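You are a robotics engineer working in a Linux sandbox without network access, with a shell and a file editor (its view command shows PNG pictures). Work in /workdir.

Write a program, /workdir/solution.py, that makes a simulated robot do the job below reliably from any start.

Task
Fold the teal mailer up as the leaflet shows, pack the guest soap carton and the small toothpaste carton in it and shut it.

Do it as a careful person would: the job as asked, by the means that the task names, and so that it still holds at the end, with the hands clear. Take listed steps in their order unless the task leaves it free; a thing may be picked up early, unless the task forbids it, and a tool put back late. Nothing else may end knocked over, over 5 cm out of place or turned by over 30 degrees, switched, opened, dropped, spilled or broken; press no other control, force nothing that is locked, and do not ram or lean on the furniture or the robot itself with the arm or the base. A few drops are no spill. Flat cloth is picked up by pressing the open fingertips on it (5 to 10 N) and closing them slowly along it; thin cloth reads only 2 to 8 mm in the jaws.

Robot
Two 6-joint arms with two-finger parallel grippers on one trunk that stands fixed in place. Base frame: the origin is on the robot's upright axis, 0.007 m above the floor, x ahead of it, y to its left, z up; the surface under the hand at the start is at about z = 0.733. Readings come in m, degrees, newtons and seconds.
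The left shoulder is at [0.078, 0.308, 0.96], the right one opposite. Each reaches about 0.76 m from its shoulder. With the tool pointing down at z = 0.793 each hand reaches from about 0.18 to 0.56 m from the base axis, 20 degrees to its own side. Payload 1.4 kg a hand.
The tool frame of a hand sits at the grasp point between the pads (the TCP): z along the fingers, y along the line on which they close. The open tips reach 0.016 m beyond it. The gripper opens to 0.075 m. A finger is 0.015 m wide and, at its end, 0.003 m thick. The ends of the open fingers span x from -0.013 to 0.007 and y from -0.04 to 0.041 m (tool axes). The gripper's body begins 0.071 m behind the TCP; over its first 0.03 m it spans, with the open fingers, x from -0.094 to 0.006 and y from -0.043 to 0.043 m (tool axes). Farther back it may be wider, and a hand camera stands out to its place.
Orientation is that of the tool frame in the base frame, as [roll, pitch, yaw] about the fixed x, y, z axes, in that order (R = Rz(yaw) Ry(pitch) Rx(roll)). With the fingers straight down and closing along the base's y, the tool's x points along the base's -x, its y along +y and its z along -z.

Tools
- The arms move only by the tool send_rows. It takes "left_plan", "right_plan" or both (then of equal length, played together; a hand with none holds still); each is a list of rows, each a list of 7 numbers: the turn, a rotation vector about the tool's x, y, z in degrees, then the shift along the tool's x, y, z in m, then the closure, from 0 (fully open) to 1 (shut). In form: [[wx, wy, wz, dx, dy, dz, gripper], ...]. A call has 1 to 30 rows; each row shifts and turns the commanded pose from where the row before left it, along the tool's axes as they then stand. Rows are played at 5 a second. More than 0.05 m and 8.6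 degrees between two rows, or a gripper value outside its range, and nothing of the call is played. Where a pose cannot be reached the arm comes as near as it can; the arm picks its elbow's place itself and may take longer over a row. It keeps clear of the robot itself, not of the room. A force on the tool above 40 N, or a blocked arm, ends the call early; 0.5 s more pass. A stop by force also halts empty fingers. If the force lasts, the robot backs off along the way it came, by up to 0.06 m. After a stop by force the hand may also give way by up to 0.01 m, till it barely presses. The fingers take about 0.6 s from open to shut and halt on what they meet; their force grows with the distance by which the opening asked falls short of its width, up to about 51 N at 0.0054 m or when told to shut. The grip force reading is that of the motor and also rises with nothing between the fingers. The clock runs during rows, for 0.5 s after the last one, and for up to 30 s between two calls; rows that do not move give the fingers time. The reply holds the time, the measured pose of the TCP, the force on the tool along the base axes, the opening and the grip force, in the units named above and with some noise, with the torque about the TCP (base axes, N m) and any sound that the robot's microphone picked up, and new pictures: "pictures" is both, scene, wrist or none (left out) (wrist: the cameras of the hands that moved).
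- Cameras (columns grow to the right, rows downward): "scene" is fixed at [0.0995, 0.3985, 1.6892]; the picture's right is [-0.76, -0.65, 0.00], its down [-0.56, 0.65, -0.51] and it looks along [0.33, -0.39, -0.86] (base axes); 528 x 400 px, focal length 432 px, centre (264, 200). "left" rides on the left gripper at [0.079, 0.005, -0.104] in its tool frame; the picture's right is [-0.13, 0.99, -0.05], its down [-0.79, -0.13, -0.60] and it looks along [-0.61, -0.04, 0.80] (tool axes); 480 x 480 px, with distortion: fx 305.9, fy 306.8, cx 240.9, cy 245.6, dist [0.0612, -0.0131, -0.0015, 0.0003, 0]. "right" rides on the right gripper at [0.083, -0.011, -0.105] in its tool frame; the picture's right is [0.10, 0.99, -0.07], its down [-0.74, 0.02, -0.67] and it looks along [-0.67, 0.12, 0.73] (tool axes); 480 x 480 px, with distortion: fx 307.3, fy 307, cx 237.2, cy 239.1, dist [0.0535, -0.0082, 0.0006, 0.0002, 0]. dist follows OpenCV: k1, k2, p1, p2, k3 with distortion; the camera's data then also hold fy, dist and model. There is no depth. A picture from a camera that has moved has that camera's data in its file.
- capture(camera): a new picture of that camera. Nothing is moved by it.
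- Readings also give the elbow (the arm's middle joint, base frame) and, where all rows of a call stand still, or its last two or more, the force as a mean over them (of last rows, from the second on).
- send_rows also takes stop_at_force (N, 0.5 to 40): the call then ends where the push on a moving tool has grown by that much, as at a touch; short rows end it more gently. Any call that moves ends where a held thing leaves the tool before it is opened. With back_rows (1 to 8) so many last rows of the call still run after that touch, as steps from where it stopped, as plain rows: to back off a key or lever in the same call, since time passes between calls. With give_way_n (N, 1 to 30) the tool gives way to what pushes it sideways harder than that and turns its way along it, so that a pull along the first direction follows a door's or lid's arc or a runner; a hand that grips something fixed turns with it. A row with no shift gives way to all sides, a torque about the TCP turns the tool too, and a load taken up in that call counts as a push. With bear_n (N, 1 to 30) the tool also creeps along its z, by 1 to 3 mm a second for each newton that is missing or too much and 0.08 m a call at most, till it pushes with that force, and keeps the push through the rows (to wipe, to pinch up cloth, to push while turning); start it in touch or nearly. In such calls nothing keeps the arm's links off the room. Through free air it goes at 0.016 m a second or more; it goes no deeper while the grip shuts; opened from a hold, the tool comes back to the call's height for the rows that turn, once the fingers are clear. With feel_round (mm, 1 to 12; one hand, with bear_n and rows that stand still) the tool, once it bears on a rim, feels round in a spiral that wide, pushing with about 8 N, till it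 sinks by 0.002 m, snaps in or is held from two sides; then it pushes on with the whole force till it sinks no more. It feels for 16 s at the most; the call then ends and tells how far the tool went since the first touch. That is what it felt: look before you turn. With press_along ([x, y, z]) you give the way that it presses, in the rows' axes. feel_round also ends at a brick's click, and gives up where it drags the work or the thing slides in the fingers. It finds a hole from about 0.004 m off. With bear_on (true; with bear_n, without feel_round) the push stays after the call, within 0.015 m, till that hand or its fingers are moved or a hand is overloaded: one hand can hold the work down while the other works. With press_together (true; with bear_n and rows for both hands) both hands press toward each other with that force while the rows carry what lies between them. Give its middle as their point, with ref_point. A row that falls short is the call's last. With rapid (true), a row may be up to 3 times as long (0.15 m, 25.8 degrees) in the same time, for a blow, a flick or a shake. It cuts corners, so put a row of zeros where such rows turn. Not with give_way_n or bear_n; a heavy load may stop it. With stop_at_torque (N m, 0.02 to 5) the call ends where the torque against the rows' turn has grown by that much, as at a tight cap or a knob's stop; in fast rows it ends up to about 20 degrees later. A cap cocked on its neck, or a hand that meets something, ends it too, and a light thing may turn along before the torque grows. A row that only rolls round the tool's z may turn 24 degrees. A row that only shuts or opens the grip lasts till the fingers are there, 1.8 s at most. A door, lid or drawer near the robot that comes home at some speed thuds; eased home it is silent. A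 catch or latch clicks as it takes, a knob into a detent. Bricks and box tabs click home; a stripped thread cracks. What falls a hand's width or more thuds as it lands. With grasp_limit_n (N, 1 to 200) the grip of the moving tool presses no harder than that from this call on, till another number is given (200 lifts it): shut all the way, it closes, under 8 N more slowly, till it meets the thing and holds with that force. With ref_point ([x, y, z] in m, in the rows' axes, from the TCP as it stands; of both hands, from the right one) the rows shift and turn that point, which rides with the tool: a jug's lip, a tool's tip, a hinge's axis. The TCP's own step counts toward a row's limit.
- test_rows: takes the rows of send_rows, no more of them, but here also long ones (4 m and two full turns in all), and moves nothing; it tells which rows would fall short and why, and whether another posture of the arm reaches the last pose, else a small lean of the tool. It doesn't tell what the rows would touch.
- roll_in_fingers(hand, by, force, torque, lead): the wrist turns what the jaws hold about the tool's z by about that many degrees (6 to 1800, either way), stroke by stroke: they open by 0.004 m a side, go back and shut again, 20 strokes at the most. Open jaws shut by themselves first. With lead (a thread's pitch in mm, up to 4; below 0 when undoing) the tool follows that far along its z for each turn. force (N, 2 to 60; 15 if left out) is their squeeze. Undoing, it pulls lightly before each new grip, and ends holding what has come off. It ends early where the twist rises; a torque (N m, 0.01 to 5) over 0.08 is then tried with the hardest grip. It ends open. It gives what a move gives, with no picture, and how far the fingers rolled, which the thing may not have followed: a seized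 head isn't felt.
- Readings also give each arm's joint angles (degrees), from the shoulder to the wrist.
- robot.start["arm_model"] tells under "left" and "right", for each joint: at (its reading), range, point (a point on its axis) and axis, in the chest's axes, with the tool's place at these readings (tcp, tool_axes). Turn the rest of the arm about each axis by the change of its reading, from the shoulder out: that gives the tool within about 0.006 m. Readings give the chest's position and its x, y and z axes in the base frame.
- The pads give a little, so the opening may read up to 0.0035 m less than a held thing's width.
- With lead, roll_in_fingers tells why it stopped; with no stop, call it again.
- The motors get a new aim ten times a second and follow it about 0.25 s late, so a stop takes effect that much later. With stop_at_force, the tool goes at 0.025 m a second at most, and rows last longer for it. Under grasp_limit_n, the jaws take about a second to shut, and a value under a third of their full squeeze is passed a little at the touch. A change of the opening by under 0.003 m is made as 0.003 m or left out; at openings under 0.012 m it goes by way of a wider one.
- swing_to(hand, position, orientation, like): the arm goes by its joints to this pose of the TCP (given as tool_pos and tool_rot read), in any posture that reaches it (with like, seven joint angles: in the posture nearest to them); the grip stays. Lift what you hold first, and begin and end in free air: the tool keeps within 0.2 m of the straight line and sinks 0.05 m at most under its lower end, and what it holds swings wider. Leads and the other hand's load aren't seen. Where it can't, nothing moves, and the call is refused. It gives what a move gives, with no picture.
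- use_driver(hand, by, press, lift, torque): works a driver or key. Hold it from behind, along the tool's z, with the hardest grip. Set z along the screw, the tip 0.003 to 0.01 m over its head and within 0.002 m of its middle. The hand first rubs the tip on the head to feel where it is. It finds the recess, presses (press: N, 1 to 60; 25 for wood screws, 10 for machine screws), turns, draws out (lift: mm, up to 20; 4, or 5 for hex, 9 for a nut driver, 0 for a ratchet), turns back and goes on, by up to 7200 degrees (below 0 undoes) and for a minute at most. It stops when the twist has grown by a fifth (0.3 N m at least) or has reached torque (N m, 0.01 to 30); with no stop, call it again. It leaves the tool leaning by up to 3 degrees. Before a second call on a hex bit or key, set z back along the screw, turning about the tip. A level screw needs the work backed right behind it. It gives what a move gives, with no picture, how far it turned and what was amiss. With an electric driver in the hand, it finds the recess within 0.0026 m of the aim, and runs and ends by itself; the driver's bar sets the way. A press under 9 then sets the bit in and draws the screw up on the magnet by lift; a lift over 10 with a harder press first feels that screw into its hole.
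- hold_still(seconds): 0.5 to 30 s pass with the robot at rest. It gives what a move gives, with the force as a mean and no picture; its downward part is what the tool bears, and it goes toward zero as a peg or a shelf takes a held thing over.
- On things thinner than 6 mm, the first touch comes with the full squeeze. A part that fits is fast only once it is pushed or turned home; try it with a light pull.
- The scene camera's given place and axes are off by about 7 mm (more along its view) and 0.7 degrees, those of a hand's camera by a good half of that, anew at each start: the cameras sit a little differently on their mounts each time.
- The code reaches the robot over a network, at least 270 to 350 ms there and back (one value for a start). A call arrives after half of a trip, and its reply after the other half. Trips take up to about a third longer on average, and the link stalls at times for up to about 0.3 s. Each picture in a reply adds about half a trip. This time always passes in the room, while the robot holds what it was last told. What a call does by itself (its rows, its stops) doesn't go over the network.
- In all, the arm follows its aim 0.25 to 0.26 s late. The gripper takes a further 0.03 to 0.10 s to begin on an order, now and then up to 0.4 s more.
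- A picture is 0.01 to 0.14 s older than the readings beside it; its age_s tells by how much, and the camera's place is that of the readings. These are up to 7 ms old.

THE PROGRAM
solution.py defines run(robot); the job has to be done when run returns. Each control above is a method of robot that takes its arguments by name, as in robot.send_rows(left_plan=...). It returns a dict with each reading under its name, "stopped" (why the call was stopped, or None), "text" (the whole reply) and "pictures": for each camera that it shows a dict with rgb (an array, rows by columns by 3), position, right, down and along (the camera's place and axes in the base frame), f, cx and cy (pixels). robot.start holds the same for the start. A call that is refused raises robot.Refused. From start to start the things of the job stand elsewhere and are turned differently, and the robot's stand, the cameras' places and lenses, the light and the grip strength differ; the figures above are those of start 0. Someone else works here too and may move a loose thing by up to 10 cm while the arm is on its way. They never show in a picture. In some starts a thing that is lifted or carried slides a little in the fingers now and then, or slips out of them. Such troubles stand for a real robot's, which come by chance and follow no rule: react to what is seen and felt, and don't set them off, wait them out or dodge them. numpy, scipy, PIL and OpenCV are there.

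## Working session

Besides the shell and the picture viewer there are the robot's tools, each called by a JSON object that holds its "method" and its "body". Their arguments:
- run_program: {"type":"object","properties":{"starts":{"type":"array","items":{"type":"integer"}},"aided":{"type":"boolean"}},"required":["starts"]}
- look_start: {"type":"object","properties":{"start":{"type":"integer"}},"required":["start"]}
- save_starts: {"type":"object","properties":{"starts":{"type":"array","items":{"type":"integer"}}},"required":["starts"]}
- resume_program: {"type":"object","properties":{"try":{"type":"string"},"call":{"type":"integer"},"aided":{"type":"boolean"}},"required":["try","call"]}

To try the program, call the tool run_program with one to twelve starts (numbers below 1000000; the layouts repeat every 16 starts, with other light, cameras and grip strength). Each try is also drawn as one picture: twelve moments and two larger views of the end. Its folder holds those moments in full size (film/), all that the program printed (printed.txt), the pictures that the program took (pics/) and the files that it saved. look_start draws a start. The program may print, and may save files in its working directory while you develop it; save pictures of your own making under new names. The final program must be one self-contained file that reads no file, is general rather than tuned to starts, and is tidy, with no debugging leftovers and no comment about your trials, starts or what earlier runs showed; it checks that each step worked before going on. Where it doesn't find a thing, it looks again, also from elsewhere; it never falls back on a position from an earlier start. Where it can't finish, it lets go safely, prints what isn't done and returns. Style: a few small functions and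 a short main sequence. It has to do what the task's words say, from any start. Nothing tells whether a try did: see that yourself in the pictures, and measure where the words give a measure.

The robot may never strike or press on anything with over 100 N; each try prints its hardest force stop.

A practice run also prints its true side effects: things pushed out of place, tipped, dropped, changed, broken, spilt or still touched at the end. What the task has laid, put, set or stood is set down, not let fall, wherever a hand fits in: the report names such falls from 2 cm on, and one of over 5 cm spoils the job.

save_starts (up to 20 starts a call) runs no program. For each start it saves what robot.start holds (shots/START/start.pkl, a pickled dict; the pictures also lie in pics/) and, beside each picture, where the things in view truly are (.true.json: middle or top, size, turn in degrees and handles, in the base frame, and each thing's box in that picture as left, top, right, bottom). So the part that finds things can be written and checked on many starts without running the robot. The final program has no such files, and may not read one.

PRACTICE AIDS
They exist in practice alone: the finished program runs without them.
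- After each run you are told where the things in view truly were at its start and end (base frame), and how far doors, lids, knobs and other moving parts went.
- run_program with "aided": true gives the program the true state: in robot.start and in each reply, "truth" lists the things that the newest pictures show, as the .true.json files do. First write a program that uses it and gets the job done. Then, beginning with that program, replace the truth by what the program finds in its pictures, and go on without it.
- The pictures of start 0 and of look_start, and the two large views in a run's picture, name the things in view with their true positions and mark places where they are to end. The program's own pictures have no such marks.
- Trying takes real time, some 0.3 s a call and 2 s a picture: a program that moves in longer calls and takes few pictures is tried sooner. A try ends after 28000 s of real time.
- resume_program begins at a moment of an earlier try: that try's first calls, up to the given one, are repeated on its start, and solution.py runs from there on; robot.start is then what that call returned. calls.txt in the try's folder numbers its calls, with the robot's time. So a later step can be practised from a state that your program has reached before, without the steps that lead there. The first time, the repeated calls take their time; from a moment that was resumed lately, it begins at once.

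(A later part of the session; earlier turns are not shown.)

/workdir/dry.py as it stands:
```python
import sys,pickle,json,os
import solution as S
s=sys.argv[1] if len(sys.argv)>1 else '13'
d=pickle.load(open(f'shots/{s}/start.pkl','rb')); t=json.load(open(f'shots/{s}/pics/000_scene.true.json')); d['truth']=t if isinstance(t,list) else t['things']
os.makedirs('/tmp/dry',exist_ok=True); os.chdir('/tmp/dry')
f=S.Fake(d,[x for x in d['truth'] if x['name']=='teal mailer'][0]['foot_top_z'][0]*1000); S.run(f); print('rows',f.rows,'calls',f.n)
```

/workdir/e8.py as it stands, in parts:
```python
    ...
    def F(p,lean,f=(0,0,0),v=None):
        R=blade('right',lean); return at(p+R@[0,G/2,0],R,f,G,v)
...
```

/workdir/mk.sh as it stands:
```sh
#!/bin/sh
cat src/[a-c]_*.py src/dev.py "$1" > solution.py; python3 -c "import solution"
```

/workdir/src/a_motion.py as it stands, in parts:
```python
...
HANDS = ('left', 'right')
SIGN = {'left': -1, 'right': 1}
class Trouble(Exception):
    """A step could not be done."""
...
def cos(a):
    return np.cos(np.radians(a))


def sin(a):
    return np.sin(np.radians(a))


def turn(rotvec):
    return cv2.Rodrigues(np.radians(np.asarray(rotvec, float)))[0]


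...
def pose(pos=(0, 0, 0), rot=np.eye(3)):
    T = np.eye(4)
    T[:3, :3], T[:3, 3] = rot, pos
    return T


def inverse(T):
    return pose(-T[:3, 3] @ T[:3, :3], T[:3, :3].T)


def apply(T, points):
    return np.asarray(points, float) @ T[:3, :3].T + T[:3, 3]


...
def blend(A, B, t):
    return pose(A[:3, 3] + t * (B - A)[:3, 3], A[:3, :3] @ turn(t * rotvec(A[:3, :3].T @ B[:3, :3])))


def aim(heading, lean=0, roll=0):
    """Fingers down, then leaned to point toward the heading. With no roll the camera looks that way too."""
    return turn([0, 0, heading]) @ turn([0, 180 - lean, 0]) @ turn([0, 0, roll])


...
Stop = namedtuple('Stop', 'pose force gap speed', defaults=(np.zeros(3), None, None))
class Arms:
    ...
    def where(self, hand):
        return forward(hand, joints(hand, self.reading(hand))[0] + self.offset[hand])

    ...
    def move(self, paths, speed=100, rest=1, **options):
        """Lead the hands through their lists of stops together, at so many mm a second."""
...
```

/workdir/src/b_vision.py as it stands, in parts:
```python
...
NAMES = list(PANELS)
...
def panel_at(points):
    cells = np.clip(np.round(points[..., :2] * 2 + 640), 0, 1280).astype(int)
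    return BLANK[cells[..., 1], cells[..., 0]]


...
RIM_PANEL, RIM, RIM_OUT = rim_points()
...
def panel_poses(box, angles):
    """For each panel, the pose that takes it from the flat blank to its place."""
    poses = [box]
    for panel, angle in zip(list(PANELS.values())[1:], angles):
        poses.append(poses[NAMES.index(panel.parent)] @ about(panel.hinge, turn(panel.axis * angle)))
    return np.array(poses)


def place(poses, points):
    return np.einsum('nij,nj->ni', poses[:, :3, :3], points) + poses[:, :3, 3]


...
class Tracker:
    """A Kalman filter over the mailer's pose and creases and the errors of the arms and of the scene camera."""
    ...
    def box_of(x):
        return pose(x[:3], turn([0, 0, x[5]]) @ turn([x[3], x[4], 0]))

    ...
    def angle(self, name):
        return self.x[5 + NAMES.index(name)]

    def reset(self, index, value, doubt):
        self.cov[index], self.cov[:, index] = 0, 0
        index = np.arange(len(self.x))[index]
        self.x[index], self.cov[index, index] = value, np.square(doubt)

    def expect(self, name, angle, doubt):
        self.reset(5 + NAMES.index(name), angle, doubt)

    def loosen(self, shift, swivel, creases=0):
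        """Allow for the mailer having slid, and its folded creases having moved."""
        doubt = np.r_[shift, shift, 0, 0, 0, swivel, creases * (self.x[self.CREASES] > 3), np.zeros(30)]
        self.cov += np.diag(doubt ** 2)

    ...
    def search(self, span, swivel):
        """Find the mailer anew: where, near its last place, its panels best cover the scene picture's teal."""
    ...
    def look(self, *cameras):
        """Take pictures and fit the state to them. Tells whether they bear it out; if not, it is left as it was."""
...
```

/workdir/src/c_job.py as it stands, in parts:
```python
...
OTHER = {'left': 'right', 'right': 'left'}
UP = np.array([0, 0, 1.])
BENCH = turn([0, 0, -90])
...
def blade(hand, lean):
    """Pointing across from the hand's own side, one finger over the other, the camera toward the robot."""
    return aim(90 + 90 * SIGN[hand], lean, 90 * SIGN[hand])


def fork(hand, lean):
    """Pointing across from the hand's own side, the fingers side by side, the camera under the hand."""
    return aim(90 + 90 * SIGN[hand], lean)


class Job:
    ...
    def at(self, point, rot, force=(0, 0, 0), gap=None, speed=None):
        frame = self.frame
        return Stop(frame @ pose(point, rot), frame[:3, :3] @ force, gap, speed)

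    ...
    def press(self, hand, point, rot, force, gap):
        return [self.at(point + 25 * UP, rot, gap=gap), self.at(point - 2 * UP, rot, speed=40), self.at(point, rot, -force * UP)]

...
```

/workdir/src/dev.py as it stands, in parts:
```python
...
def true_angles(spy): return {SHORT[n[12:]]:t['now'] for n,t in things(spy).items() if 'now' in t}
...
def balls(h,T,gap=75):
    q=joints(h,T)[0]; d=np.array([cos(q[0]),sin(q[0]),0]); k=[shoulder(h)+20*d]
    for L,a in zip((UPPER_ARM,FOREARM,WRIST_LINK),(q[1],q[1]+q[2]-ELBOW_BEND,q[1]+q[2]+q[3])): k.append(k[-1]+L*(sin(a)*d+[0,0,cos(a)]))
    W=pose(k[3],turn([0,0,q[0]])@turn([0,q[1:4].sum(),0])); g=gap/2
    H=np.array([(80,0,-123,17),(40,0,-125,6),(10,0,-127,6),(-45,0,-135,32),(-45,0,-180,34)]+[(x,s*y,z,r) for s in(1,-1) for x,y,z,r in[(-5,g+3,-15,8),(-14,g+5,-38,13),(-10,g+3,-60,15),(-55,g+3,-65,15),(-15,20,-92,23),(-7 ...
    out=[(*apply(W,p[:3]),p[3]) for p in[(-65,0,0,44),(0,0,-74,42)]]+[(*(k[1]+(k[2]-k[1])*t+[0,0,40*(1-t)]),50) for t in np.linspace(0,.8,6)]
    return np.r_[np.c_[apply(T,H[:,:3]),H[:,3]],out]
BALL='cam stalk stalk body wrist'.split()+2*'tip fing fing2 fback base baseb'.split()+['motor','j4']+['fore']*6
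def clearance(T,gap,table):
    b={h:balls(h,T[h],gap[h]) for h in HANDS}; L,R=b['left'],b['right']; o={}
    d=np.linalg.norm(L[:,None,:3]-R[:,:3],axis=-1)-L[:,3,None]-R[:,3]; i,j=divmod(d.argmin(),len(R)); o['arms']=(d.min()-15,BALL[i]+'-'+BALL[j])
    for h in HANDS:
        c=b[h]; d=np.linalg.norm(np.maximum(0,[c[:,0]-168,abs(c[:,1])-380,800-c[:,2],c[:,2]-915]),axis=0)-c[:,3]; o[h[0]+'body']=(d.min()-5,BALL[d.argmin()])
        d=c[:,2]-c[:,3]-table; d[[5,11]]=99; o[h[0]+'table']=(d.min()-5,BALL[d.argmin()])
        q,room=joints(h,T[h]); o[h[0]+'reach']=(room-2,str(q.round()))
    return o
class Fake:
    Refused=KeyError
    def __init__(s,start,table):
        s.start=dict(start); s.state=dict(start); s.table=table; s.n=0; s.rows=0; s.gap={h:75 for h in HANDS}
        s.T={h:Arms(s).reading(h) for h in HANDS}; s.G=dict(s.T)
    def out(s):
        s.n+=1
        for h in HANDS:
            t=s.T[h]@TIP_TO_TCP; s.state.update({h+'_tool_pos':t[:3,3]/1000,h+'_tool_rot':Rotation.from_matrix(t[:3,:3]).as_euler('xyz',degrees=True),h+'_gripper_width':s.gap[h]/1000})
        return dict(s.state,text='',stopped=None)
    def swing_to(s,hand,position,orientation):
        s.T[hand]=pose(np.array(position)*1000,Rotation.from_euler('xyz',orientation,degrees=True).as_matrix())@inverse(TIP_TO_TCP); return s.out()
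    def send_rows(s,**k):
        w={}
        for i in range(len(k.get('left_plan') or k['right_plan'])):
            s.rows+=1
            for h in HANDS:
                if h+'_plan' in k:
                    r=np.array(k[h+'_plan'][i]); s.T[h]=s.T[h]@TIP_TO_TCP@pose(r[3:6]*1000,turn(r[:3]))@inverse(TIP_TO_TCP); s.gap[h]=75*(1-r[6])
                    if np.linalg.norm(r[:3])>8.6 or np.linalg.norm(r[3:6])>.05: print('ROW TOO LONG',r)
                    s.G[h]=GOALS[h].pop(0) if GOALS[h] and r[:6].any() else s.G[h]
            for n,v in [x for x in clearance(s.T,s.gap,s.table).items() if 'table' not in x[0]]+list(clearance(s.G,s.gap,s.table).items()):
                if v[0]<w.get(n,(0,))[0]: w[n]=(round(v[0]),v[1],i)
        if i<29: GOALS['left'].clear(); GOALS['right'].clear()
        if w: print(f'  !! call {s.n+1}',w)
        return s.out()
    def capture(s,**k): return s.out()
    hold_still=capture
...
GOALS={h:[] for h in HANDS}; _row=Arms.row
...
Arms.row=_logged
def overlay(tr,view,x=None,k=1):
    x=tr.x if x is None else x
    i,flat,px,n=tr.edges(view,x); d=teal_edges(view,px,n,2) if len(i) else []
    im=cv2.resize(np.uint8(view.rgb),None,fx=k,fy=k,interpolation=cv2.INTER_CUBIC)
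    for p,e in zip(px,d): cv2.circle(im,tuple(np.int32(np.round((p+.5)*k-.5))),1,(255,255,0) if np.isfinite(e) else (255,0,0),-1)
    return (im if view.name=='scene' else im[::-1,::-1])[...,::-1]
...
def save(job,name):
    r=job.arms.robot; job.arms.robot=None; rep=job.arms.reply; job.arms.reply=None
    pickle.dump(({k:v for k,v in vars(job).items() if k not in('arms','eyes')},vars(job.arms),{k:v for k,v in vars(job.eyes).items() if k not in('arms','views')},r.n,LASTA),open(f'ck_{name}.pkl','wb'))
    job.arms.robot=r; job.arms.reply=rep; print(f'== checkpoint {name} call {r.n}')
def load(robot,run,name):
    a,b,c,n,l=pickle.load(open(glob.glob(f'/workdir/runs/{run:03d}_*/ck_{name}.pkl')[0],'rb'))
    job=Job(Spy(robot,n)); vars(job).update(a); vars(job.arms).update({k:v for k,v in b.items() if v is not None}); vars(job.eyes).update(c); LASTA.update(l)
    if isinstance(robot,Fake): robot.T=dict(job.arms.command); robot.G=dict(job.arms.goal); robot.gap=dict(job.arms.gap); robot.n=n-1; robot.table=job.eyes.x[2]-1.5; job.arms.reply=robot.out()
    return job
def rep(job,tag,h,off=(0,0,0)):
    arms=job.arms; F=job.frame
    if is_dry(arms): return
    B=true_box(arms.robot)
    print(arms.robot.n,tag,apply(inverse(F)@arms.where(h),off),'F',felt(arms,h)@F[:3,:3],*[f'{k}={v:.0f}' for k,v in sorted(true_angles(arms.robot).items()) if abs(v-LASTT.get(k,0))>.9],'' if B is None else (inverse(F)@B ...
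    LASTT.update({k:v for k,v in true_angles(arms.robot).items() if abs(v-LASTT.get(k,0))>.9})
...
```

{"method": "resume_program", "body": {"try": "030_start12", "call": 46, "aided": true}}

```text
start 12: the program ran to its end; ended at 134 s after 18 calls; force stops 1, the hardest at 40 N; side effects: gift box is still touched; gift box front is still touched; picture: runs/031_start12/film.png
truly, at the start (base frame, m): teal mailer middle [0.437, -0.099, 0.737], turned -102.0 degrees; guest soap carton middle [0.53, 0.239, 0.745], turned 87.0 degrees; teal mailer inside top [0.441, -0.099, 0.738], turned -102.0 degrees; small toothpaste carton middle [0.558, -0.36, 0.745], turned -51.0 degrees; teal mailer right inner wall middle [0.397, -0.289, 0.737], turned to 0.0 degrees (shut 90.0, open 0.0); teal mailer right wall top middle [0.404, -0.255, 0.737], turned to 0.0 degrees (shut 90.0, open 0.0); teal mailer right outer wall middle [0.411, -0.221, 0.737], turned to -0.0 degrees (shut 90.0, open 0.0); teal mailer right front ear middle [0.328, -0.193, 0.737], turned to -0.0 degrees (shut 90.0, open 0.0); teal mailer left inner wall middle [0.477, 0.091, 0.737], turned to 0.0 degrees (shut 90.0, open 0.0)
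truly, at the end (base frame, m): teal mailer middle [0.423, -0.03, 0.74], turned -9.0 degrees; guest soap carton middle [0.485, 0.289, 0.745], turned 27.0 degrees; small toothpaste carton middle [0.558, -0.36, 0.745], turned -51.0 degrees; teal mailer front wall middle [0.411, -0.107, 0.767], turned to 44.4 degrees (shut 90.0, open 0.0); teal mailer back wall middle [0.436, 0.055, 0.747], turned to 22.3 degrees (shut 90.0, open 0.0); teal mailer left front ear middle [0.297, -0.089, 0.766], turned to 0.0 degrees (shut 90.0, open 0.0); teal mailer left outer wall middle [0.299, -0.011, 0.741], turned to 0.7 degrees (shut 90.0, open 0.0); teal mailer left back ear middle [0.322, 0.071, 0.747], turned to 0.0 degrees (shut 90.0, open 0.0); teal mailer right front ear middle [0.525, -0.124, 0.766], turned to 0.0 degrees (shut 90.0, open 0.0); teal mailer left wall top middle [0.265, -0.006, 0.741], turned to 0.0 degrees (shut 90.0, open 0.0); teal mailer right outer wall middle [0.546, -0.049, 0.741], turned to 0.5 degrees (shut 90.0, open 0.0); teal mailer lid middle [0.448, 0.136, 0.775], turned to -0.1 degrees (shut 90.0, open 0.0); teal mailer right back ear middle [0.549, 0.036, 0.747], turned to 0.1 degrees (shut 90.0, open 0.0); teal mailer left lid wing middle [0.344, 0.152, 0.775], turned to 0.1 degrees (shut 90.0, open 0.0); teal mailer left inner wall middle [0.231, -0.001, 0.742], turned to 0.0 degrees (shut 90.0, open 0.0); teal mailer right wall top middle [0.581, -0.055, 0.741], turned to 0.0 degrees (shut 90.0, open 0.0)
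truly, parts that move: teal mailer right inner wall turns from 90 (shut) to 0 (open) degrees: 0 at the start, 0 to 0 on the way, 0 at the end; teal mailer right wall top turns from 90 (shut) to 0 (open) degrees: 0 at the start, 0 to 0 on the way, 0 at the end; teal mailer right outer wall turns from 90 (shut) to 0 (open) degrees: -0 at the start, -0 to 1.8 on the way, 0.5 at the end; teal mailer right front ear turns from 90 (shut) to 0 (open) degrees: -0 at the start, -0 to -0 on the way, 0 at the end; teal mailer left inner wall turns from 90 (shut) to 0 (open) degrees: 0 at the start, 0 to 0 on the way, 0 at the end; teal mailer right back ear turns from 90 (shut) to 0 (open) degrees: 0 at the start, 0 to 0.1 on the way, 0.1 at the end; teal mailer right lid wing turns from 90 (shut) to 0 (open) degrees: 0 at the start, 0 to 0.1 on the way, 0.1 at the end; teal mailer front wall turns from 90 (shut) to 0 (open) degrees: 0 at the start, 0 to 57.2 on the way, 44.4 at the end
48 pried [ 50.8 -18.8 106.6] F [-0.   0.   0.9] back=4 [9 7 3]
49 rel [124.7 -20.3 149.4] F [ 0.  -0.2 -0.2] [9 7 3]
51 lift [ 20.7 -23.4 121.9] F [0.  0.5 1.9] back=56 front=5 outerR=2 [-17   7  46]
53 wait [100.2 -21.2  18.6] F [0.1 0.2 0.5] back=24 [ 6  6 15]
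54 off [-15.3 -23.5  52.3] F [-1.1  0.2  1.2] [ 6  6 15]
== checkpoint vee call 54
55 floor [-16.3 -25.9   2.4] F [ -0.9   0.7 -13.5] [9 6 5]
58 45 [ 99.7 -21.7  13.6] F [-0.4 -0.2  4.1] front=12 outerL=2 [9 6 6]
59 70 [ 87.4 -22.8  24.6] F [-2.9  0.1  2.8] back=23 front=34 [6 6 3]
60 95 [ 71.1 -25.   26.7] F [-4.5  0.5  1.7] front=52 outerL=0 outerR=0 [ 3  5 -1]
61 120 [ 60.1 -25.   16.1] F [-6.6  0.4  0.9] front=57 [ 3  5 -1]
62 145 [ 52.4 -25.    9.5] F [-8.5  0.7 -1.1] [ 0  6 -1]
63 165 [ 48.1 -23.7   8.8] F [-9.6  1.4 -3.9] front=55 [-5  7 -1]
   [64] TEXT ['stops so far: 1, the hardest at 40 N', 'stopped in row 3 (right hand): the force on the tool passed its limit at 40 N (the readings are from after the stop); the commanded pose is now the measured one'] stopped in row 3 (right hand): the force on the tool passed its limit at 40 N (the readings are from after the stop); the commanded pose is now the measured one
EXC Trouble('a move ended early: stopped in row 3 (right hand): the force on the tool passed its limit at 40 N (the readings are from after the stop); the commanded pose is now the measured one') [('main', 760), ('move', 182), ('play', 168)]
```

```bash
cd /workdir && ls runs/031_start12/pics runs/031_start12/film | tail -24; python3 -c "
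from PIL import Image
print(Image.open('runs/031_start12/film.png').size)"
```

```text
runs/031_start12/film:
00_0s.png
01_19s.png
02_24s.png
03_47s.png
04_71s.png
05_79s.png
06_87s.png
07_94s.png
08_108s.png
09_118s.png
10_123s.png
11_134s.png

runs/031_start12/pics:
056_scene.json
056_scene.png
065_scene.json
065_scene.png
070_scene.json
070_scene.png
071_right.json
071_right.png
(1280, 1000)
```

View /workdir/runs/031_start12/film.png

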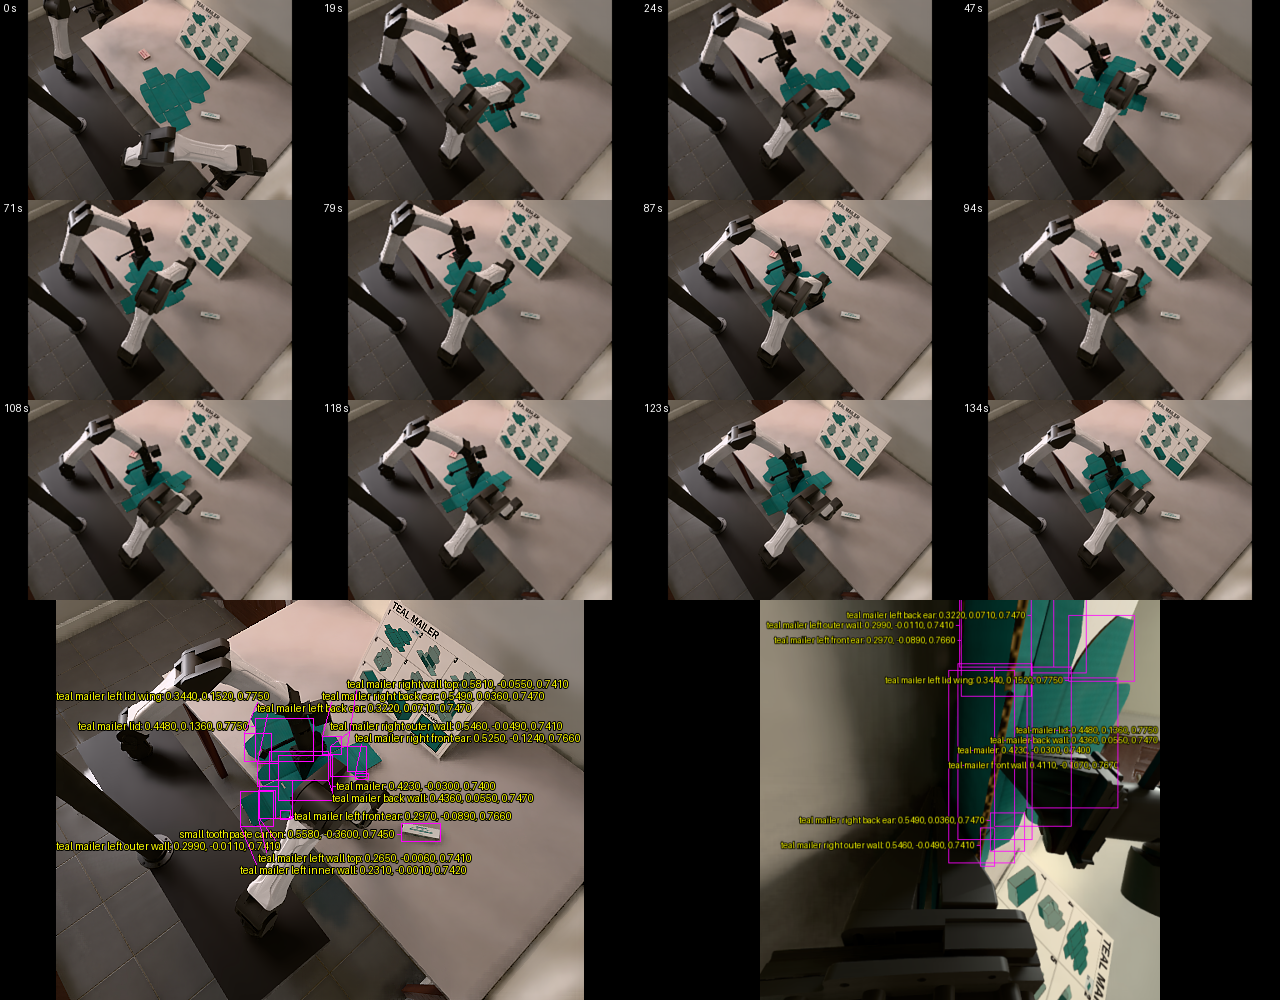

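```bash
cd /workdir
python3 - <<'EOF'
s=open('src/b_vision.py').read()
s=s.replace('''    def reset(self''','''    def panel(self, name):
        return panel_poses(self.box, self.x[self.CREASES])[NAMES.index(name)]

    def reset(self''')
open('src/b_vision.py','w').write(s)
EOF
cat >> src/c_job.py <<'EOF'

    def fold(self, hand, name, keys, force):
        """Push a panel round its crease, as hard as it takes. A key: the angle, the spot pushed, the hand's turn."""
        arms, eyes = self.arms, self.eyes
        for (first, *start), (last, *end) in zip(keys, keys[1:]):
            for t in np.linspace(0, 1, int(abs(last - first) // 18) + 2)[1:]:
                eyes.expect(name, first + t * (last - first), 5)
                panel, tips = eyes.panel(name), blend(pose(*start), pose(*end), t)
                goal, way = pose(apply(panel, tips[:3, 3]), (self.frame @ tips)[:3, :3]), panel[:3, 2]
                arms.move({hand: [Stop(goal, force * way)]}, speed=60, rest=0)
                force = np.clip(force + .12 * (goal - arms.where(hand))[:3, 3] @ way, -6, 6)
                rep(self,f'{name} {eyes.angle(name):.0f} f{force:.1f}',hand)
EOF
cat > e9.py <<'EOF'
def polar(x,y,r,a): return np.array([x+r*cos(a),y,r*sin(a)])
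def main(robot):
    job=load(robot,31,'vee'); arms=job.arms; eyes=job.eyes; at=job.at; Y=-22
    R=lambda p,l=50,v=None,f=0:at(p,blade('right',l),-f*UP,0,v)
    L=lambda p,l=50,v=None,f=0:at(p,blade('left',l),-f*UP,0,v)
    arms.move({'left':job.press('left',np.array([-18,Y,0]),blade('left',35),18,0)},speed=40); rep(job,'floor','left')
    arms.robot.capture(camera='scene')
    B=blade('right',50)
    job.fold('right','front',[(20,[Y,-105,0],B),(140,[Y,-103,0],B),(170,[Y,-90,-2],B)],2.5)
    arms.move({'right':[R([26,Y,5],53,None,10)]}); rep(job,'flat','right')
    arms.robot.capture(camera='right'); arms.robot.capture(camera='scene'); save(job,'front')
    arms.move({'left':[L([-18,Y,0],35),L([-18,Y,60],25),L([-150,0,150],25),L([-310,0,150],30),L([-310,0,40],45)]+[L(polar(-56.6,0,r,180-a),45) for a,r in((12,222),(35,215),(55,190),(75,130),(80,56))]},speed=150); rep(job,'back','left')
    B=blade('left',45)
    job.fold('left','back',[(80,[0,110,0],B),(148,[0,108,0],B)],2.5); arms.robot.hold_still(seconds=2)
    arms.robot.capture(camera='right'); arms.robot.capture(camera='scene')
    arms.move({'left':[L([-60,0,60]),L([-130,0,60])]},speed=60); rep(job,'rel','left')
    arms.move({'right':[R([26,Y,8]),R([40,Y,45]),R([130,0,60])]},speed=60,rest=5); rep(job,'rel','right')
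    arms.robot.capture(camera='right'); arms.robot.capture(camera='scene'); rep(job,'rel','right'); save(job,'walls')
EOF
./mk.sh e9.py; python3 dry.py 12
```

```text
== checkpoint front call 68
== checkpoint walls call 81
rows 119 calls 81
```

{"method": "resume_program", "body": {"try": "031_start12", "call": 54, "aided": true}}

```text
start 12: the program ran to its end; ended at 164 s after 27 calls; force stops 0; side effects: none; picture: runs/032_start12/film.png
truly, at the start (base frame, m): teal mailer middle [0.437, -0.099, 0.737], turned -102.0 degrees; guest soap carton middle [0.53, 0.239, 0.745], turned 87.0 degrees; teal mailer inside top [0.441, -0.099, 0.738], turned -102.0 degrees; small toothpaste carton middle [0.558, -0.36, 0.745], turned -51.0 degrees; teal mailer right inner wall middle [0.397, -0.289, 0.737], turned to 0.0 degrees (shut 90.0, open 0.0); teal mailer right wall top middle [0.404, -0.255, 0.737], turned to 0.0 degrees (shut 90.0, open 0.0); teal mailer right outer wall middle [0.411, -0.221, 0.737], turned to -0.0 degrees (shut 90.0, open 0.0); teal mailer right front ear middle [0.328, -0.193, 0.737], turned to -0.0 degrees (shut 90.0, open 0.0); teal mailer left inner wall middle [0.477, 0.091, 0.737], turned to 0.0 degrees (shut 90.0, open 0.0)
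truly, at the end (base frame, m): teal mailer middle [0.42, -0.032, 0.737], turned -10.0 degrees; guest soap carton middle [0.485, 0.289, 0.745], turned 27.0 degrees; teal mailer inside top [0.42, -0.028, 0.739], turned -10.0 degrees; small toothpaste carton middle [0.558, -0.36, 0.745], turned -51.0 degrees; teal mailer lid middle [0.434, 0.05, 0.852], turned to 0.7 degrees (shut 90.0, open 0.0); teal mailer back wall middle [0.431, 0.031, 0.768], turned to 76.7 degrees (shut 90.0, open 0.0); teal mailer front wall middle [0.409, -0.089, 0.768], turned to 87.8 degrees (shut 90.0, open 0.0); teal mailer left lid wing middle [0.331, 0.068, 0.852], turned to 0.1 degrees (shut 90.0, open 0.0); teal mailer right lid wing middle [0.538, 0.031, 0.852], turned to 0.1 degrees (shut 90.0, open 0.0); teal mailer tuck flap middle [0.437, 0.067, 0.933], turned to 1.0 degrees (shut 90.0, open 0.0); teal mailer left back ear middle [0.318, 0.051, 0.766], turned to -0.7 degrees (shut 90.0, open 0.0); teal mailer right back ear middle [0.544, 0.011, 0.766], turned to -0.7 degrees (shut 90.0, open 0.0); teal mailer right front ear middle [0.521, -0.114, 0.767], turned to -11.2 degrees (shut 90.0, open 0.0); teal mailer left front ear middle [0.296, -0.073, 0.767], turned to -11.2 degrees (shut 90.0, open 0.0); teal mailer left outer wall middle [0.297, -0.01, 0.737], turned to -0.0 degrees (shut 90.0, open 0.0); teal mailer right outer wall middle [0.543, -0.054, 0.737], turned to 0.0 degrees (shut 90.0, open 0.0)
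truly, parts that move: teal mailer right inner wall turns from 90 (shut) to 0 (open) degrees: 0 at the start, 0 to 0 on the way, 0 at the end; teal mailer right wall top turns from 90 (shut) to 0 (open) degrees: 0 at the start, 0 to 0.1 on the way, 0.1 at the end; teal mailer right outer wall turns from 90 (shut) to 0 (open) degrees: -0 at the start, -0 to 1.8 on the way, 0 at the end; teal mailer right front ear turns from 90 (shut) to 0 (open) degrees: -0 at the start, -24.7 to -0 on the way, -11.2 at the end; teal mailer left inner wall turns from 90 (shut) to 0 (open) degrees: 0 at the start, 0 to 0 on the way, 0 at the end; teal mailer back wall turns from 90 (shut) to 0 (open) degrees: -0 at the start, -0 to 140.9 on the way, 76.7 at the end; teal mailer front wall turns from 90 (shut) to 0 (open) degrees: 0 at the start, 0 to 146.9 on the way, 87.8 at the end; teal mailer left back ear turns from 90 (shut) to 0 (open) degrees: 0 at the start, -9.8 to 0 on the way, -0.7 at the end
55 floor [-16.1 -25.7   1.1] F [ -1.1   0.7 -15. ] back=23 front=13 outerL=2 outerR=2 [9 6 6]
57 front 37 f3.3 [ 97.1 -21.5  21.8] F [-0.7 -0.6  3.9] front=20 [9 6 6]
58 front 54 f3.6 [ 84.4 -21.6  34.9] F [-1.1 -0.4  4. ] front=43 [9 6 3]
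59 front 71 f4.6 [ 76.6 -23.9  33.3] F [-3.2  0.1  4. ] front=54 outerL=1 [7 5 0]
60 front 89 f5.0 [ 60.9 -24.2  38.4] F [-3.8  0.1  2.8] front=77 outerR=0 [ 6  5 -1]
61 front 106 f4.9 [ 44.6 -23.7  39. ] F [-3.6  0.3  0.9] front=100 [ 6  5 -1]
62 front 123 f4.6 [ 32.7 -25.6  32.6] F [-3.5  0.7 -0.8] front=119 [ 6  5 -1]
63 front 140 f4.4 [ 23.7 -25.6  25.8] F [-3.6  0.6 -3. ] fearL=-2 fearR=-2 front=136 [ 6  5 -1]
64 front 155 f5.0 [ 22.2 -25.2  22.5] F [-4.4  1.4 -5.6] fearL=-10 fearR=-10 front=140 [ 6  5 -1]
65 front 170 f6.0 [ 22.5 -25.1  20.6] F [ -5.1   1.3 -10.8] fearL=-16 fearR=-16 front=142 [ 6  5 -1]
66 flat [ 23.1 -25.5  18.6] F [ -2.7   0.6 -15.2] fearL=-19 fearR=-19 front=144 [ 6  5 -1]
== checkpoint front call 68
70 back [-74.1  -3.1  51.4] F [1.6 0.  0.7] back=77 fearL=-24 fearR=-24 flap=1 front=147 [ 6  5 -1]
71 back 97 f2.7 [-52.3  -3.1  50.8] F [2.6 0.5 1.3] back=100 [ 6  5 -1]
72 back 114 f2.9 [-37.1  -1.5  46.4] F [ 2.4 -0.   0.2] back=116 [ 6  5 -1]
73 back 131 f2.7 [-23.2  -1.9  37. ] F [ 1.5 -0.2 -0.6] back=134 [ 6  5 -1]
74 back 148 f3.8 [-20.1  -2.2  33.1] F [ 5.6  1.4 -4.2] back=138 bearL=-3 bearR=-3 [ 6  5 -1]
78 rel [-132.4   -1.2   56.1] F [ 1.   0.5 -0.1] back=78 bearL=-1 bearR=-1 fearL=-25 fearR=-25 [ 6  5 -1]
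79 rel [128.7  -1.1  57. ] F [1.3 0.  1.3] back=77 fearL=-11 fearR=-11 front=88 [-9  6 -1]
81 rel [128.7  -1.1  57. ] F [1.3 0.  1.3] [-9  6 -1]
== checkpoint walls call 81
```

```bash
cd /workdir
python3 - <<'EOF'
s=open('src/dev.py').read()
s=s.replace('''class Fake:''','''DENSE=np.r_[RIM-RIM_OUT*.7,[p for p in np.mgrid[-224:225:8,-116:286:8,:1].reshape(3,-1).T]]; DENSE=DENSE[panel_at(DENSE)>=0]; DENSE_P=panel_at(DENSE)
def touches(T,gap,x):
    o={}; W=place(panel_poses(Tracker.box_of(x),x[6:22])[DENSE_P],DENSE)
    for h in HANDS:
        X,Y,S=(apply(inverse(T[h]),W)*[1,1,-1]).T; Y=abs(Y); k=[0,23,51,71,87]; g=gap[h]/2
        D={'fing':np.max([X-5,np.interp(S,k,[-6,-25,-51,-72,-90])-X,g-Y,Y-g-np.interp(S,k,[2.7,6.5,16,25,25]),25-S,S-87],0),
           'body':np.max([X-5,-95-X,Y-43,87-S,S-117],0),'cyl':np.max([np.hypot(X+45,Y)-32,117-S,S-200],0)}
        for n,b in zip(BALL,balls(h,T[h])):
            if n in('cam','stalk','motor','j4','fore'): D[n]=np.minimum(D.get(n,99),np.linalg.norm(W-b[:3],axis=1)-b[3])
        for n,d in D.items():
            for i in set(DENSE_P[d<-.5]): o[f'{h[0]} {n}/{NAMES[i]}']=(d[DENSE_P==i].min(),'')
    return o
class Fake:''')
s=s.replace("s.G[h]=GOALS[h].pop(0) if GOALS[h] and r[:6].any() else s.G[h]","s.G[h]=GOALS[h].pop(0) if GOALS[h] and r[:6].any() else s.G[h]\n            x=EYES[0].x; last=i==len(k.get('left_plan') or k['right_plan'])-1; same=np.allclose(x,getattr(s,'x',x)) or i>12")
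s=s.replace("+list(clearance(s.G,s.gap,s.table).items()):","+list(clearance(s.G,s.gap,s.table).items())+(list(touches(s.G,s.gap,x).items()) if last or same else []):")
s=s.replace("        if w: print(f'  !! call {s.n+1}',w)","        s.x=x.copy()\n        if w: print(f'  !! call {s.n+1}','; '.join(f'{n} {v[1]} {v[0]} @{v[2]}' for n,v in w.items()))")
s=s.replace("def overlay(","EYES=[None]; _init=Tracker.__init__\ndef _noted(self,arms): _init(self,arms); EYES[0]=self\nTracker.__init__=_noted\ndef overlay(")
open('src/dev.py','w').write(s)
EOF
cat >> src/c_job.py <<'EOF'

    def see(self, *cameras):
        """Look; where the mailer is not as expected, search for it."""
        if not self.eyes.look(*cameras):
            self.eyes.search(130, 45)
            if not self.eyes.look('scene', *HANDS):
                raise Trouble('the mailer is not to be seen as it should be')

    def carry(self, hand, heading):
        """Take the mailer by its front wall and slide it to the middle of the bench, turned to the heading."""
        arms, eyes = self.arms, self.eyes

        def stop(box, height, gap):
            return Stop(box @ pose([35 * SIGN[hand], -57, height], aim(90, 0, 90)), gap=gap)

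        arms.move({hand: [stop(eyes.box, 100, 50)]}, speed=150, rest=2)
        self.see(hand)
        start = eyes.box
        eyes.x[[0, 1, 5]] = self.ahead + 25, 0, heading
        arms.move({hand: [stop(start, 38, 50), stop(start, 38, 0)]}, rest=5, grasp_limit_n=15)
        arms.move({hand: [stop(blend(start, eyes.box, t), 38, 0) for t in (.25, .5, .75, 1)]}, speed=60)
        arms.move({hand: [stop(eyes.box, 38, 30)]}, rest=2)
        arms.move({hand: [stop(eyes.box, 100, 30)]})
        eyes.loosen(6, 4)
EOF
cat > e10.py <<'EOF'
def view(job):
    job.arms.move({h:[Stop(pose([job.ahead,0,job.eyes.x[2]],BENCH)@pose([190*s,-40,120],aim(90+55*s,25)))] for h,s in SIGN.items()},speed=150,rest=2); job.see('scene',*HANDS)
def main(robot):
    job=load(robot,32,'walls'); arms=job.arms; eyes=job.eyes; at=job.at
    eyes.expect('front',86,6); eyes.expect('back',80,6); eyes.expect('lid',0,2); eyes.expect('flap',0,2); eyes.loosen(8,3)
    for n in NAMES:
        if 'ear' in n: eyes.expect(n,-5,6)
    view(job)
    job.carry('right',-50); view(job); job.carry('left',-90); view(job); save(job,'turned')
    for hand,side in(('right','+'),('left','-')):
        s=SIGN[hand]; o=OTHER[hand]
        arms.move({o:[at([-140*s,0,80],fork(o,30),gap=40)]+job.press(o,np.array([-135*s,0,0]),fork(o,30),15,40)}); rep(job,'hold',o)
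        eyes.loosen(2,1); job.see(hand)
        for wall,w,R in(('back',1,turn([15,0,0])@fork(hand,55)),('front',-1,fork(hand,45))):
            name=wall+' ear'+side; spot=np.array([128*s,90*w,-5]); F=job.frame
            def P(d,up=0): return Stop(pose(apply(eyes.panel(name),spot+d)+up*UP,F[:3,:3]@R),gap=0)
            arms.move({hand:[P([50*s,0,0],50),P([40*s,0,-18]),P([0,0,-14])]},speed=120)
            job.fold(hand,name,[(eyes.angle(name),spot,R),(150,spot,R)],1.2); arms.robot.hold_still(seconds=2)
            arms.robot.capture(camera=o); rep(job,'held',hand)
            eyes.expect(name,88,8)
            arms.move({hand:[at([75*s,5*w,40],R),at([130*s,0,50],R),at([160*s,0,90],fork(hand,30),gap=60)]},rest=2); job.see(*HANDS)
        arms.move({o:[at([-135*s,0,0],fork(o,30)),at([-160*s,0,90],fork(o,30),gap=60)]})
    view(job); save(job,'ears')
EOF
./mk.sh e10.py; python3 dry.py 12
```

```text
== checkpoint turned call 94
== checkpoint ears call 151
rows 373 calls 151
```

{"method": "resume_program", "body": {"try": "032_start12", "call": 81, "aided": true}}

```text
start 12: the program ran to its end; ended at 274 s after 60 calls; force stops 0; side effects: gift box left side is still touched; picture: runs/033_start12/film.png
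truly, at the start (base frame, m): teal mailer middle [0.437, -0.099, 0.737], turned -102.0 degrees; guest soap carton middle [0.53, 0.239, 0.745], turned 87.0 degrees; teal mailer inside top [0.441, -0.099, 0.738], turned -102.0 degrees; small toothpaste carton middle [0.558, -0.36, 0.745], turned -51.0 degrees; teal mailer right inner wall middle [0.397, -0.289, 0.737], turned to 0.0 degrees (shut 90.0, open 0.0); teal mailer right wall top middle [0.404, -0.255, 0.737], turned to 0.0 degrees (shut 90.0, open 0.0); teal mailer right outer wall middle [0.411, -0.221, 0.737], turned to -0.0 degrees (shut 90.0, open 0.0); teal mailer right front ear middle [0.328, -0.193, 0.737], turned to -0.0 degrees (shut 90.0, open 0.0); teal mailer left inner wall middle [0.477, 0.091, 0.737], turned to 0.0 degrees (shut 90.0, open 0.0)
truly, at the end (base frame, m): teal mailer middle [0.463, -0.009, 0.737], turned -81.0 degrees; guest soap carton middle [0.485, 0.289, 0.745], turned 27.0 degrees; teal mailer inside top [0.467, -0.008, 0.739], turned -81.0 degrees; small toothpaste carton middle [0.558, -0.36, 0.745], turned -51.0 degrees; teal mailer left wall top middle [0.438, 0.149, 0.737], turned to 0.2 degrees (shut 90.0, open 0.0); teal mailer left outer wall middle [0.443, 0.114, 0.737], turned to -0.0 degrees (shut 90.0, open 0.0); teal mailer left inner wall middle [0.432, 0.183, 0.737], turned to 0.0 degrees (shut 90.0, open 0.0); teal mailer left front ear middle [0.383, 0.094, 0.767], turned to -11.2 degrees (shut 90.0, open 0.0); teal mailer left back ear middle [0.513, 0.115, 0.764], turned to -0.7 degrees (shut 90.0, open 0.0); teal mailer right front ear middle [0.425, -0.132, 0.767], turned to 1.1 degrees (shut 90.0, open 0.0); teal mailer right wall top middle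 [0.488, -0.167, 0.737], turned to 1.1 degrees (shut 90.0, open 0.0); teal mailer right inner wall middle [0.494, -0.201, 0.738], turned to 0.4 degrees (shut 90.0, open 0.0); teal mailer right outer wall middle [0.483, -0.132, 0.737], turned to -0.0 degrees (shut 90.0, open 0.0); teal mailer right back ear middle [0.524, -0.096, 0.775], turned to 78.1 degrees (shut 90.0, open 0.0); teal mailer left lid wing middle [0.551, 0.112, 0.845], turned to 0.1 degrees (shut 90.0, open 0.0); teal mailer front wall middle [0.406, -0.018, 0.768], turned to 87.7 degrees (shut 90.0, open 0.0)
truly, parts that move: teal mailer right inner wall turns from 90 (shut) to 0 (open) degrees: 0 at the start, 0 to 0.4 on the way, 0.4 at the end; teal mailer right wall top turns from 90 (shut) to 0 (open) degrees: 0 at the start, 0 to 1.6 on the way, 1.1 at the end; teal mailer right outer wall turns from 90 (shut) to 0 (open) degrees: -0 at the start, -2.7 to 1.5 on the way, -0 at the end; teal mailer right front ear turns from 90 (shut) to 0 (open) degrees: -0 at the start, -24.7 to 13.8 on the way, 1.1 at the end; teal mailer left inner wall turns from 90 (shut) to 0 (open) degrees: 0 at the start, 0 to 0 on the way, 0 at the end; teal mailer front wall turns from 90 (shut) to 0 (open) degrees: 1.3 at the start, 1.3 to 146.9 on the way, 87.7 at the end; teal mailer back wall turns from 90 (shut) to 0 (open) degrees: 23.5 at the start, 22.9 to 140.9 on the way, 65.8 at the end; teal mailer left front ear turns from 90 (shut) to 0 (open) degrees: 0 at the start, -24.7 to 0 on the way, -11.2 at the end
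228/239 [415 -21  -8] err[-5 11  1] front=88/88 back=77/77 fearR=-8/-11 fearL=-10/-11
[87] look r70/75 [414 -21  -8] err[-6 11  1] fearR=-8/-11
[95] look s141/230 l84/110 r174/193 [429  -3 -49] err[-6 12  1] back=76/71
[97] look l31/37 [429  -2 -49] err[-6 13  1] back=76/71
[105] look s103/186 l134/154 r157/176 [430   1 -89] err[-6 12  1] 
== checkpoint turned call 105
106 hold [-136.7   -4.2    1.7] F [  1.1   0.8 -13.5] back=67 fearL=-11 fearR=-11 front=88 [12  7 -1]
[107] look r154/170 [431   1 -90] err[-5 12  1] back=76/67
109 back ear+ 14 f2.2 [138.9  65.   29.9] F [-2.8 -1.3  0.2] bearR=16 [11  5 -1]
110 back ear+ 31 f2.4 [132.3  46.   33.4] F [-3.1 -1.2  0.2] bearR=34 [11  5 -1]
111 back ear+ 48 f1.2 [115.   27.4  31.5] F [ 1.  -1.8  4.1] bearR=62 [11  5 -1]
112 back ear+ 65 f0.7 [108.5  26.9  37.8] F [-0.3 -0.1  0.8] back=76 bearR=70 [11  5  0]
113 back ear+ 82 f0.4 [98.4 20.9 36.5] F [ 0.9 -0.7  1.6] bearR=84 [11  5 -1]
114 back ear+ 99 f0.6 [89.6 22.4 37.4] F [ 0.1 -0.2  0.7] bearR=95 [11  5 -1]
115 back ear+ 116 f0.8 [77.5 26.3 36.9] F [0.  0.  0.5] back=72 bearR=112 [11  5 -1]
116 back ear+ 133 f0.7 [65.1 32.  38.2] F [0.9 0.  1.9] back=67 bearR=127 [11  5 -1]
117 back ear+ 150 f1.1 [59.6 38.3 35.4] F [0.3 0.3 0.8] back=66 bearR=137 [11  5 -1]
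119 held [59.6 38.3 35.4] F [0.3 0.3 0.8] [11  5 -1]
[122] look l48/72 r110/145 [430   2 -89] err[-6 12  0] bearR=82/78
124 front ear+ 8 f0.6 [127.1 -53.4  32.3] F [0.8 0.3 1.2] bearR=78 fearR=6 front=94 [12  6  0]
125 front ear+ 25 f0.9 [126.9 -48.6  31.7] F [0.2 0.5 0.9] fearR=11 front=97 [12  6  0]
126 front ear+ 43 f1.8 [121.  -44.9  30.5] F [0.1 1.5 1.6] fearR=14 front=105 outerR=-2 topR=1 [12  6  1]
127 front ear+ 61 f2.5 [113.4 -37.9  30.4] F [-1.5  2.2  1. ] front=108 [11 10  1]
128 front ear+ 79 f2.9 [102.7 -36.8  30.9] F [-1.8  2.   1.9] fearR=12 [11 12  1]
129 front ear+ 97 f2.6 [ 89.7 -37.9  29.5] F [-1.8  1.5  2.2] fearR=4 outerR=0 [10 14  0]
130 front ear+ 114 f1.3 [ 74.5 -38.2  31.1] F [-0.8  0.9  1.9] [10 14  0]
131 front ear+ 132 f-0.2 [ 65.1 -41.8  30.5] F [0.3 0.9 1.4] [10 14  0]
132 front ear+ 150 f-0.9 [ 61.  -43.   30.6] F [0.1 1.  0.9] fearR=3 front=106 [10 14  0]
134 held [ 61.  -43.   30.6] F [0.1 1.  0.9] [10 14  0]
[137] look FAILED l9/85 r25/150 [430   2 -89] err[-33  11   0] fearR=88/1 bearR=82/78
[141] look FAILED s10/65 l4/33 r3/118 [ 550   72 -134] err[87 81  0] fearR=88/1 bearR=82/78
EXC Trouble('the mailer is not to be seen as it should be') [('main', 817), ('see', 617)]
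```

```bash
cd /workdir && cat > e11.py <<'EOF'
def main(robot):
    job=load(robot,32,'walls'); arms=job.arms; eyes=job.eyes; at=job.at
    arms.move({'left':[at([-220,0,120],blade('left',45))]}); arms.robot.capture(camera='scene')
    def wait(ts):
        o=[]
        for t in ts:
            arms.robot.hold_still(seconds=t); o.append(true_angles(arms.robot).get('back'))
        print(ts,o)
    wait([.5,2,4,8,16,30,30])
    B=blade('left',45); L=lambda p,l=50,v=None,f=0:at(p,blade('left',l),-f*UP,0,v)
    arms.move({'right':[at([60,-20,100],blade('right',0))]+job.press('right',np.array([30,-20,0]),blade('right',0),12,0)}); arms.robot.capture(camera='scene')
    for x in(-60,-45):
        arms.move({'left':[L([-100,0,56]),L([x,0,56],v=20)]}); rep(job,'push','left'); wait([.5,3,10])
        arms.move({'left':[L([-110,0,56],v=20)]}); wait([.5,2,4,8,16])
EOF
./mk.sh e11.py; python3 dry.py 12 | grep '!!'
```

```text
  !! call 91 r fing/flap  -7 @3; r fing/lid  -10 @22
  !! call 93 r fing/lid  -9 @17
  !! call 97 r fing/lid  -9 @13
  !! call 103 r fing/lid  -9 @15
  !! call 107 r fing/lid  -9 @17
```

{"method": "resume_program", "body": {"try": "032_start12", "call": 81, "aided": true}}

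```text
start 12: the program ran to its end; ended at 388 s after 31 calls; force stops 0; side effects: gift box back is still touched; gift box front is still touched; picture: runs/034_start12/film.png
truly, at the start (base frame, m): teal mailer middle [0.437, -0.099, 0.737], turned -102.0 degrees; guest soap carton middle [0.53, 0.239, 0.745], turned 87.0 degrees; teal mailer inside top [0.441, -0.099, 0.738], turned -102.0 degrees; small toothpaste carton middle [0.558, -0.36, 0.745], turned -51.0 degrees; teal mailer right inner wall middle [0.397, -0.289, 0.737], turned to 0.0 degrees (shut 90.0, open 0.0); teal mailer right wall top middle [0.404, -0.255, 0.737], turned to 0.0 degrees (shut 90.0, open 0.0); teal mailer right outer wall middle [0.411, -0.221, 0.737], turned to -0.0 degrees (shut 90.0, open 0.0); teal mailer right front ear middle [0.328, -0.193, 0.737], turned to -0.0 degrees (shut 90.0, open 0.0); teal mailer left inner wall middle [0.477, 0.091, 0.737], turned to 0.0 degrees (shut 90.0, open 0.0)
truly, at the end (base frame, m): teal mailer middle [0.419, -0.015, 0.737], turned -8.0 degrees; guest soap carton middle [0.485, 0.289, 0.745], turned 27.0 degrees; teal mailer inside top [0.419, -0.011, 0.738], turned -8.0 degrees; small toothpaste carton middle [0.558, -0.36, 0.745], turned -51.0 degrees; teal mailer front wall middle [0.412, -0.064, 0.768], turned to 101.9 degrees (shut 90.0, open 0.0); teal mailer back wall middle [0.427, 0.049, 0.768], turned to 76.2 degrees (shut 90.0, open 0.0); teal mailer lid middle [0.431, 0.077, 0.849], turned to -8.4 degrees (shut 90.0, open 0.0); teal mailer left front ear middle [0.298, -0.054, 0.768], turned to -11.1 degrees (shut 90.0, open 0.0); teal mailer right lid wing middle [0.535, 0.063,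 0.849], turned to 0.1 degrees (shut 90.0, open 0.0); teal mailer right back ear middle [0.541, 0.034, 0.766], turned to -0.7 degrees (shut 90.0, open 0.0); teal mailer left lid wing middle [0.326, 0.091, 0.849], turned to 0.1 degrees (shut 90.0, open 0.0); teal mailer left back ear middle [0.313, 0.064, 0.766], turned to -0.7 degrees (shut 90.0, open 0.0); teal mailer left outer wall middle [0.295, 0.002, 0.737], turned to 0.0 degrees (shut 90.0, open 0.0); teal mailer tuck flap middle [0.435, 0.108, 0.925], turned to -0.9 degrees (shut 90.0, open 0.0); teal mailer right front ear middle [0.525, -0.084, 0.768], turned to -11.1 degrees (shut 90.0, open 0.0); teal mailer right outer wall middle [0.542, -0.031, 0.737], turned to -0.0 degrees (shut 90.0, open 0.0)
truly, parts that move: teal mailer right inner wall turns from 90 (shut) to 0 (open) degrees: 0 at the start, 0 to 0 on the way, 0 at the end; teal mailer right wall top turns from 90 (shut) to 0 (open) degrees: 0 at the start, 0 to 0 on the way, 0 at the end; teal mailer right outer wall turns from 90 (shut) to 0 (open) degrees: -0 at the start, -0 to -0 on the way, -0 at the end; teal mailer right front ear turns from 90 (shut) to 0 (open) degrees: -0 at the start, -11.2 to -0 on the way, -11.1 at the end; teal mailer left inner wall turns from 90 (shut) to 0 (open) degrees: 0 at the start, 0 to 0 on the way, 0 at the end; teal mailer lid turns from 90 (shut) to 0 (open) degrees: 0.7 at the start, -19.6 to 0.7 on the way, -8.4 at the end; teal mailer back wall turns from 90 (shut) to 0 (open) degrees: 76.7 at the start, 75.1 to 115 on the way, 76.2 at the end; teal mailer front wall turns from 90 (shut) to 0 (open) degrees: 87.8 at the start, 87.8 to 108.8 on the way, 101.9 at the end
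[0.5, 2, 4, 8, 16, 30, 30] [76.7, 76.7, 76.7, 76.7, 76.7, 76.7, 76.7]
93 push [-70.7   0.6  51.7] F [ 3.5 -0.1 -0.7] back=105 fearL=-11 fearR=-11 front=109 lid=-7 [-19   5  -1]
[0.5, 3, 10] [105.4, 105.4, 105.4]
[0.5, 2, 4, 8, 16] [77.6, 77.6, 77.3, 77.3, 77.3]
103 push [-59.2   5.9  54.7] F [ 5.3 -0.3 -1.6] back=114 lid=-18 [-19   3  -1]
[0.5, 3, 10] [114.0, 114.7, 115.0]
[0.5, 2, 4, 8, 16] [76.8, 76.2, 76.2, 76.2, 76.2]
```

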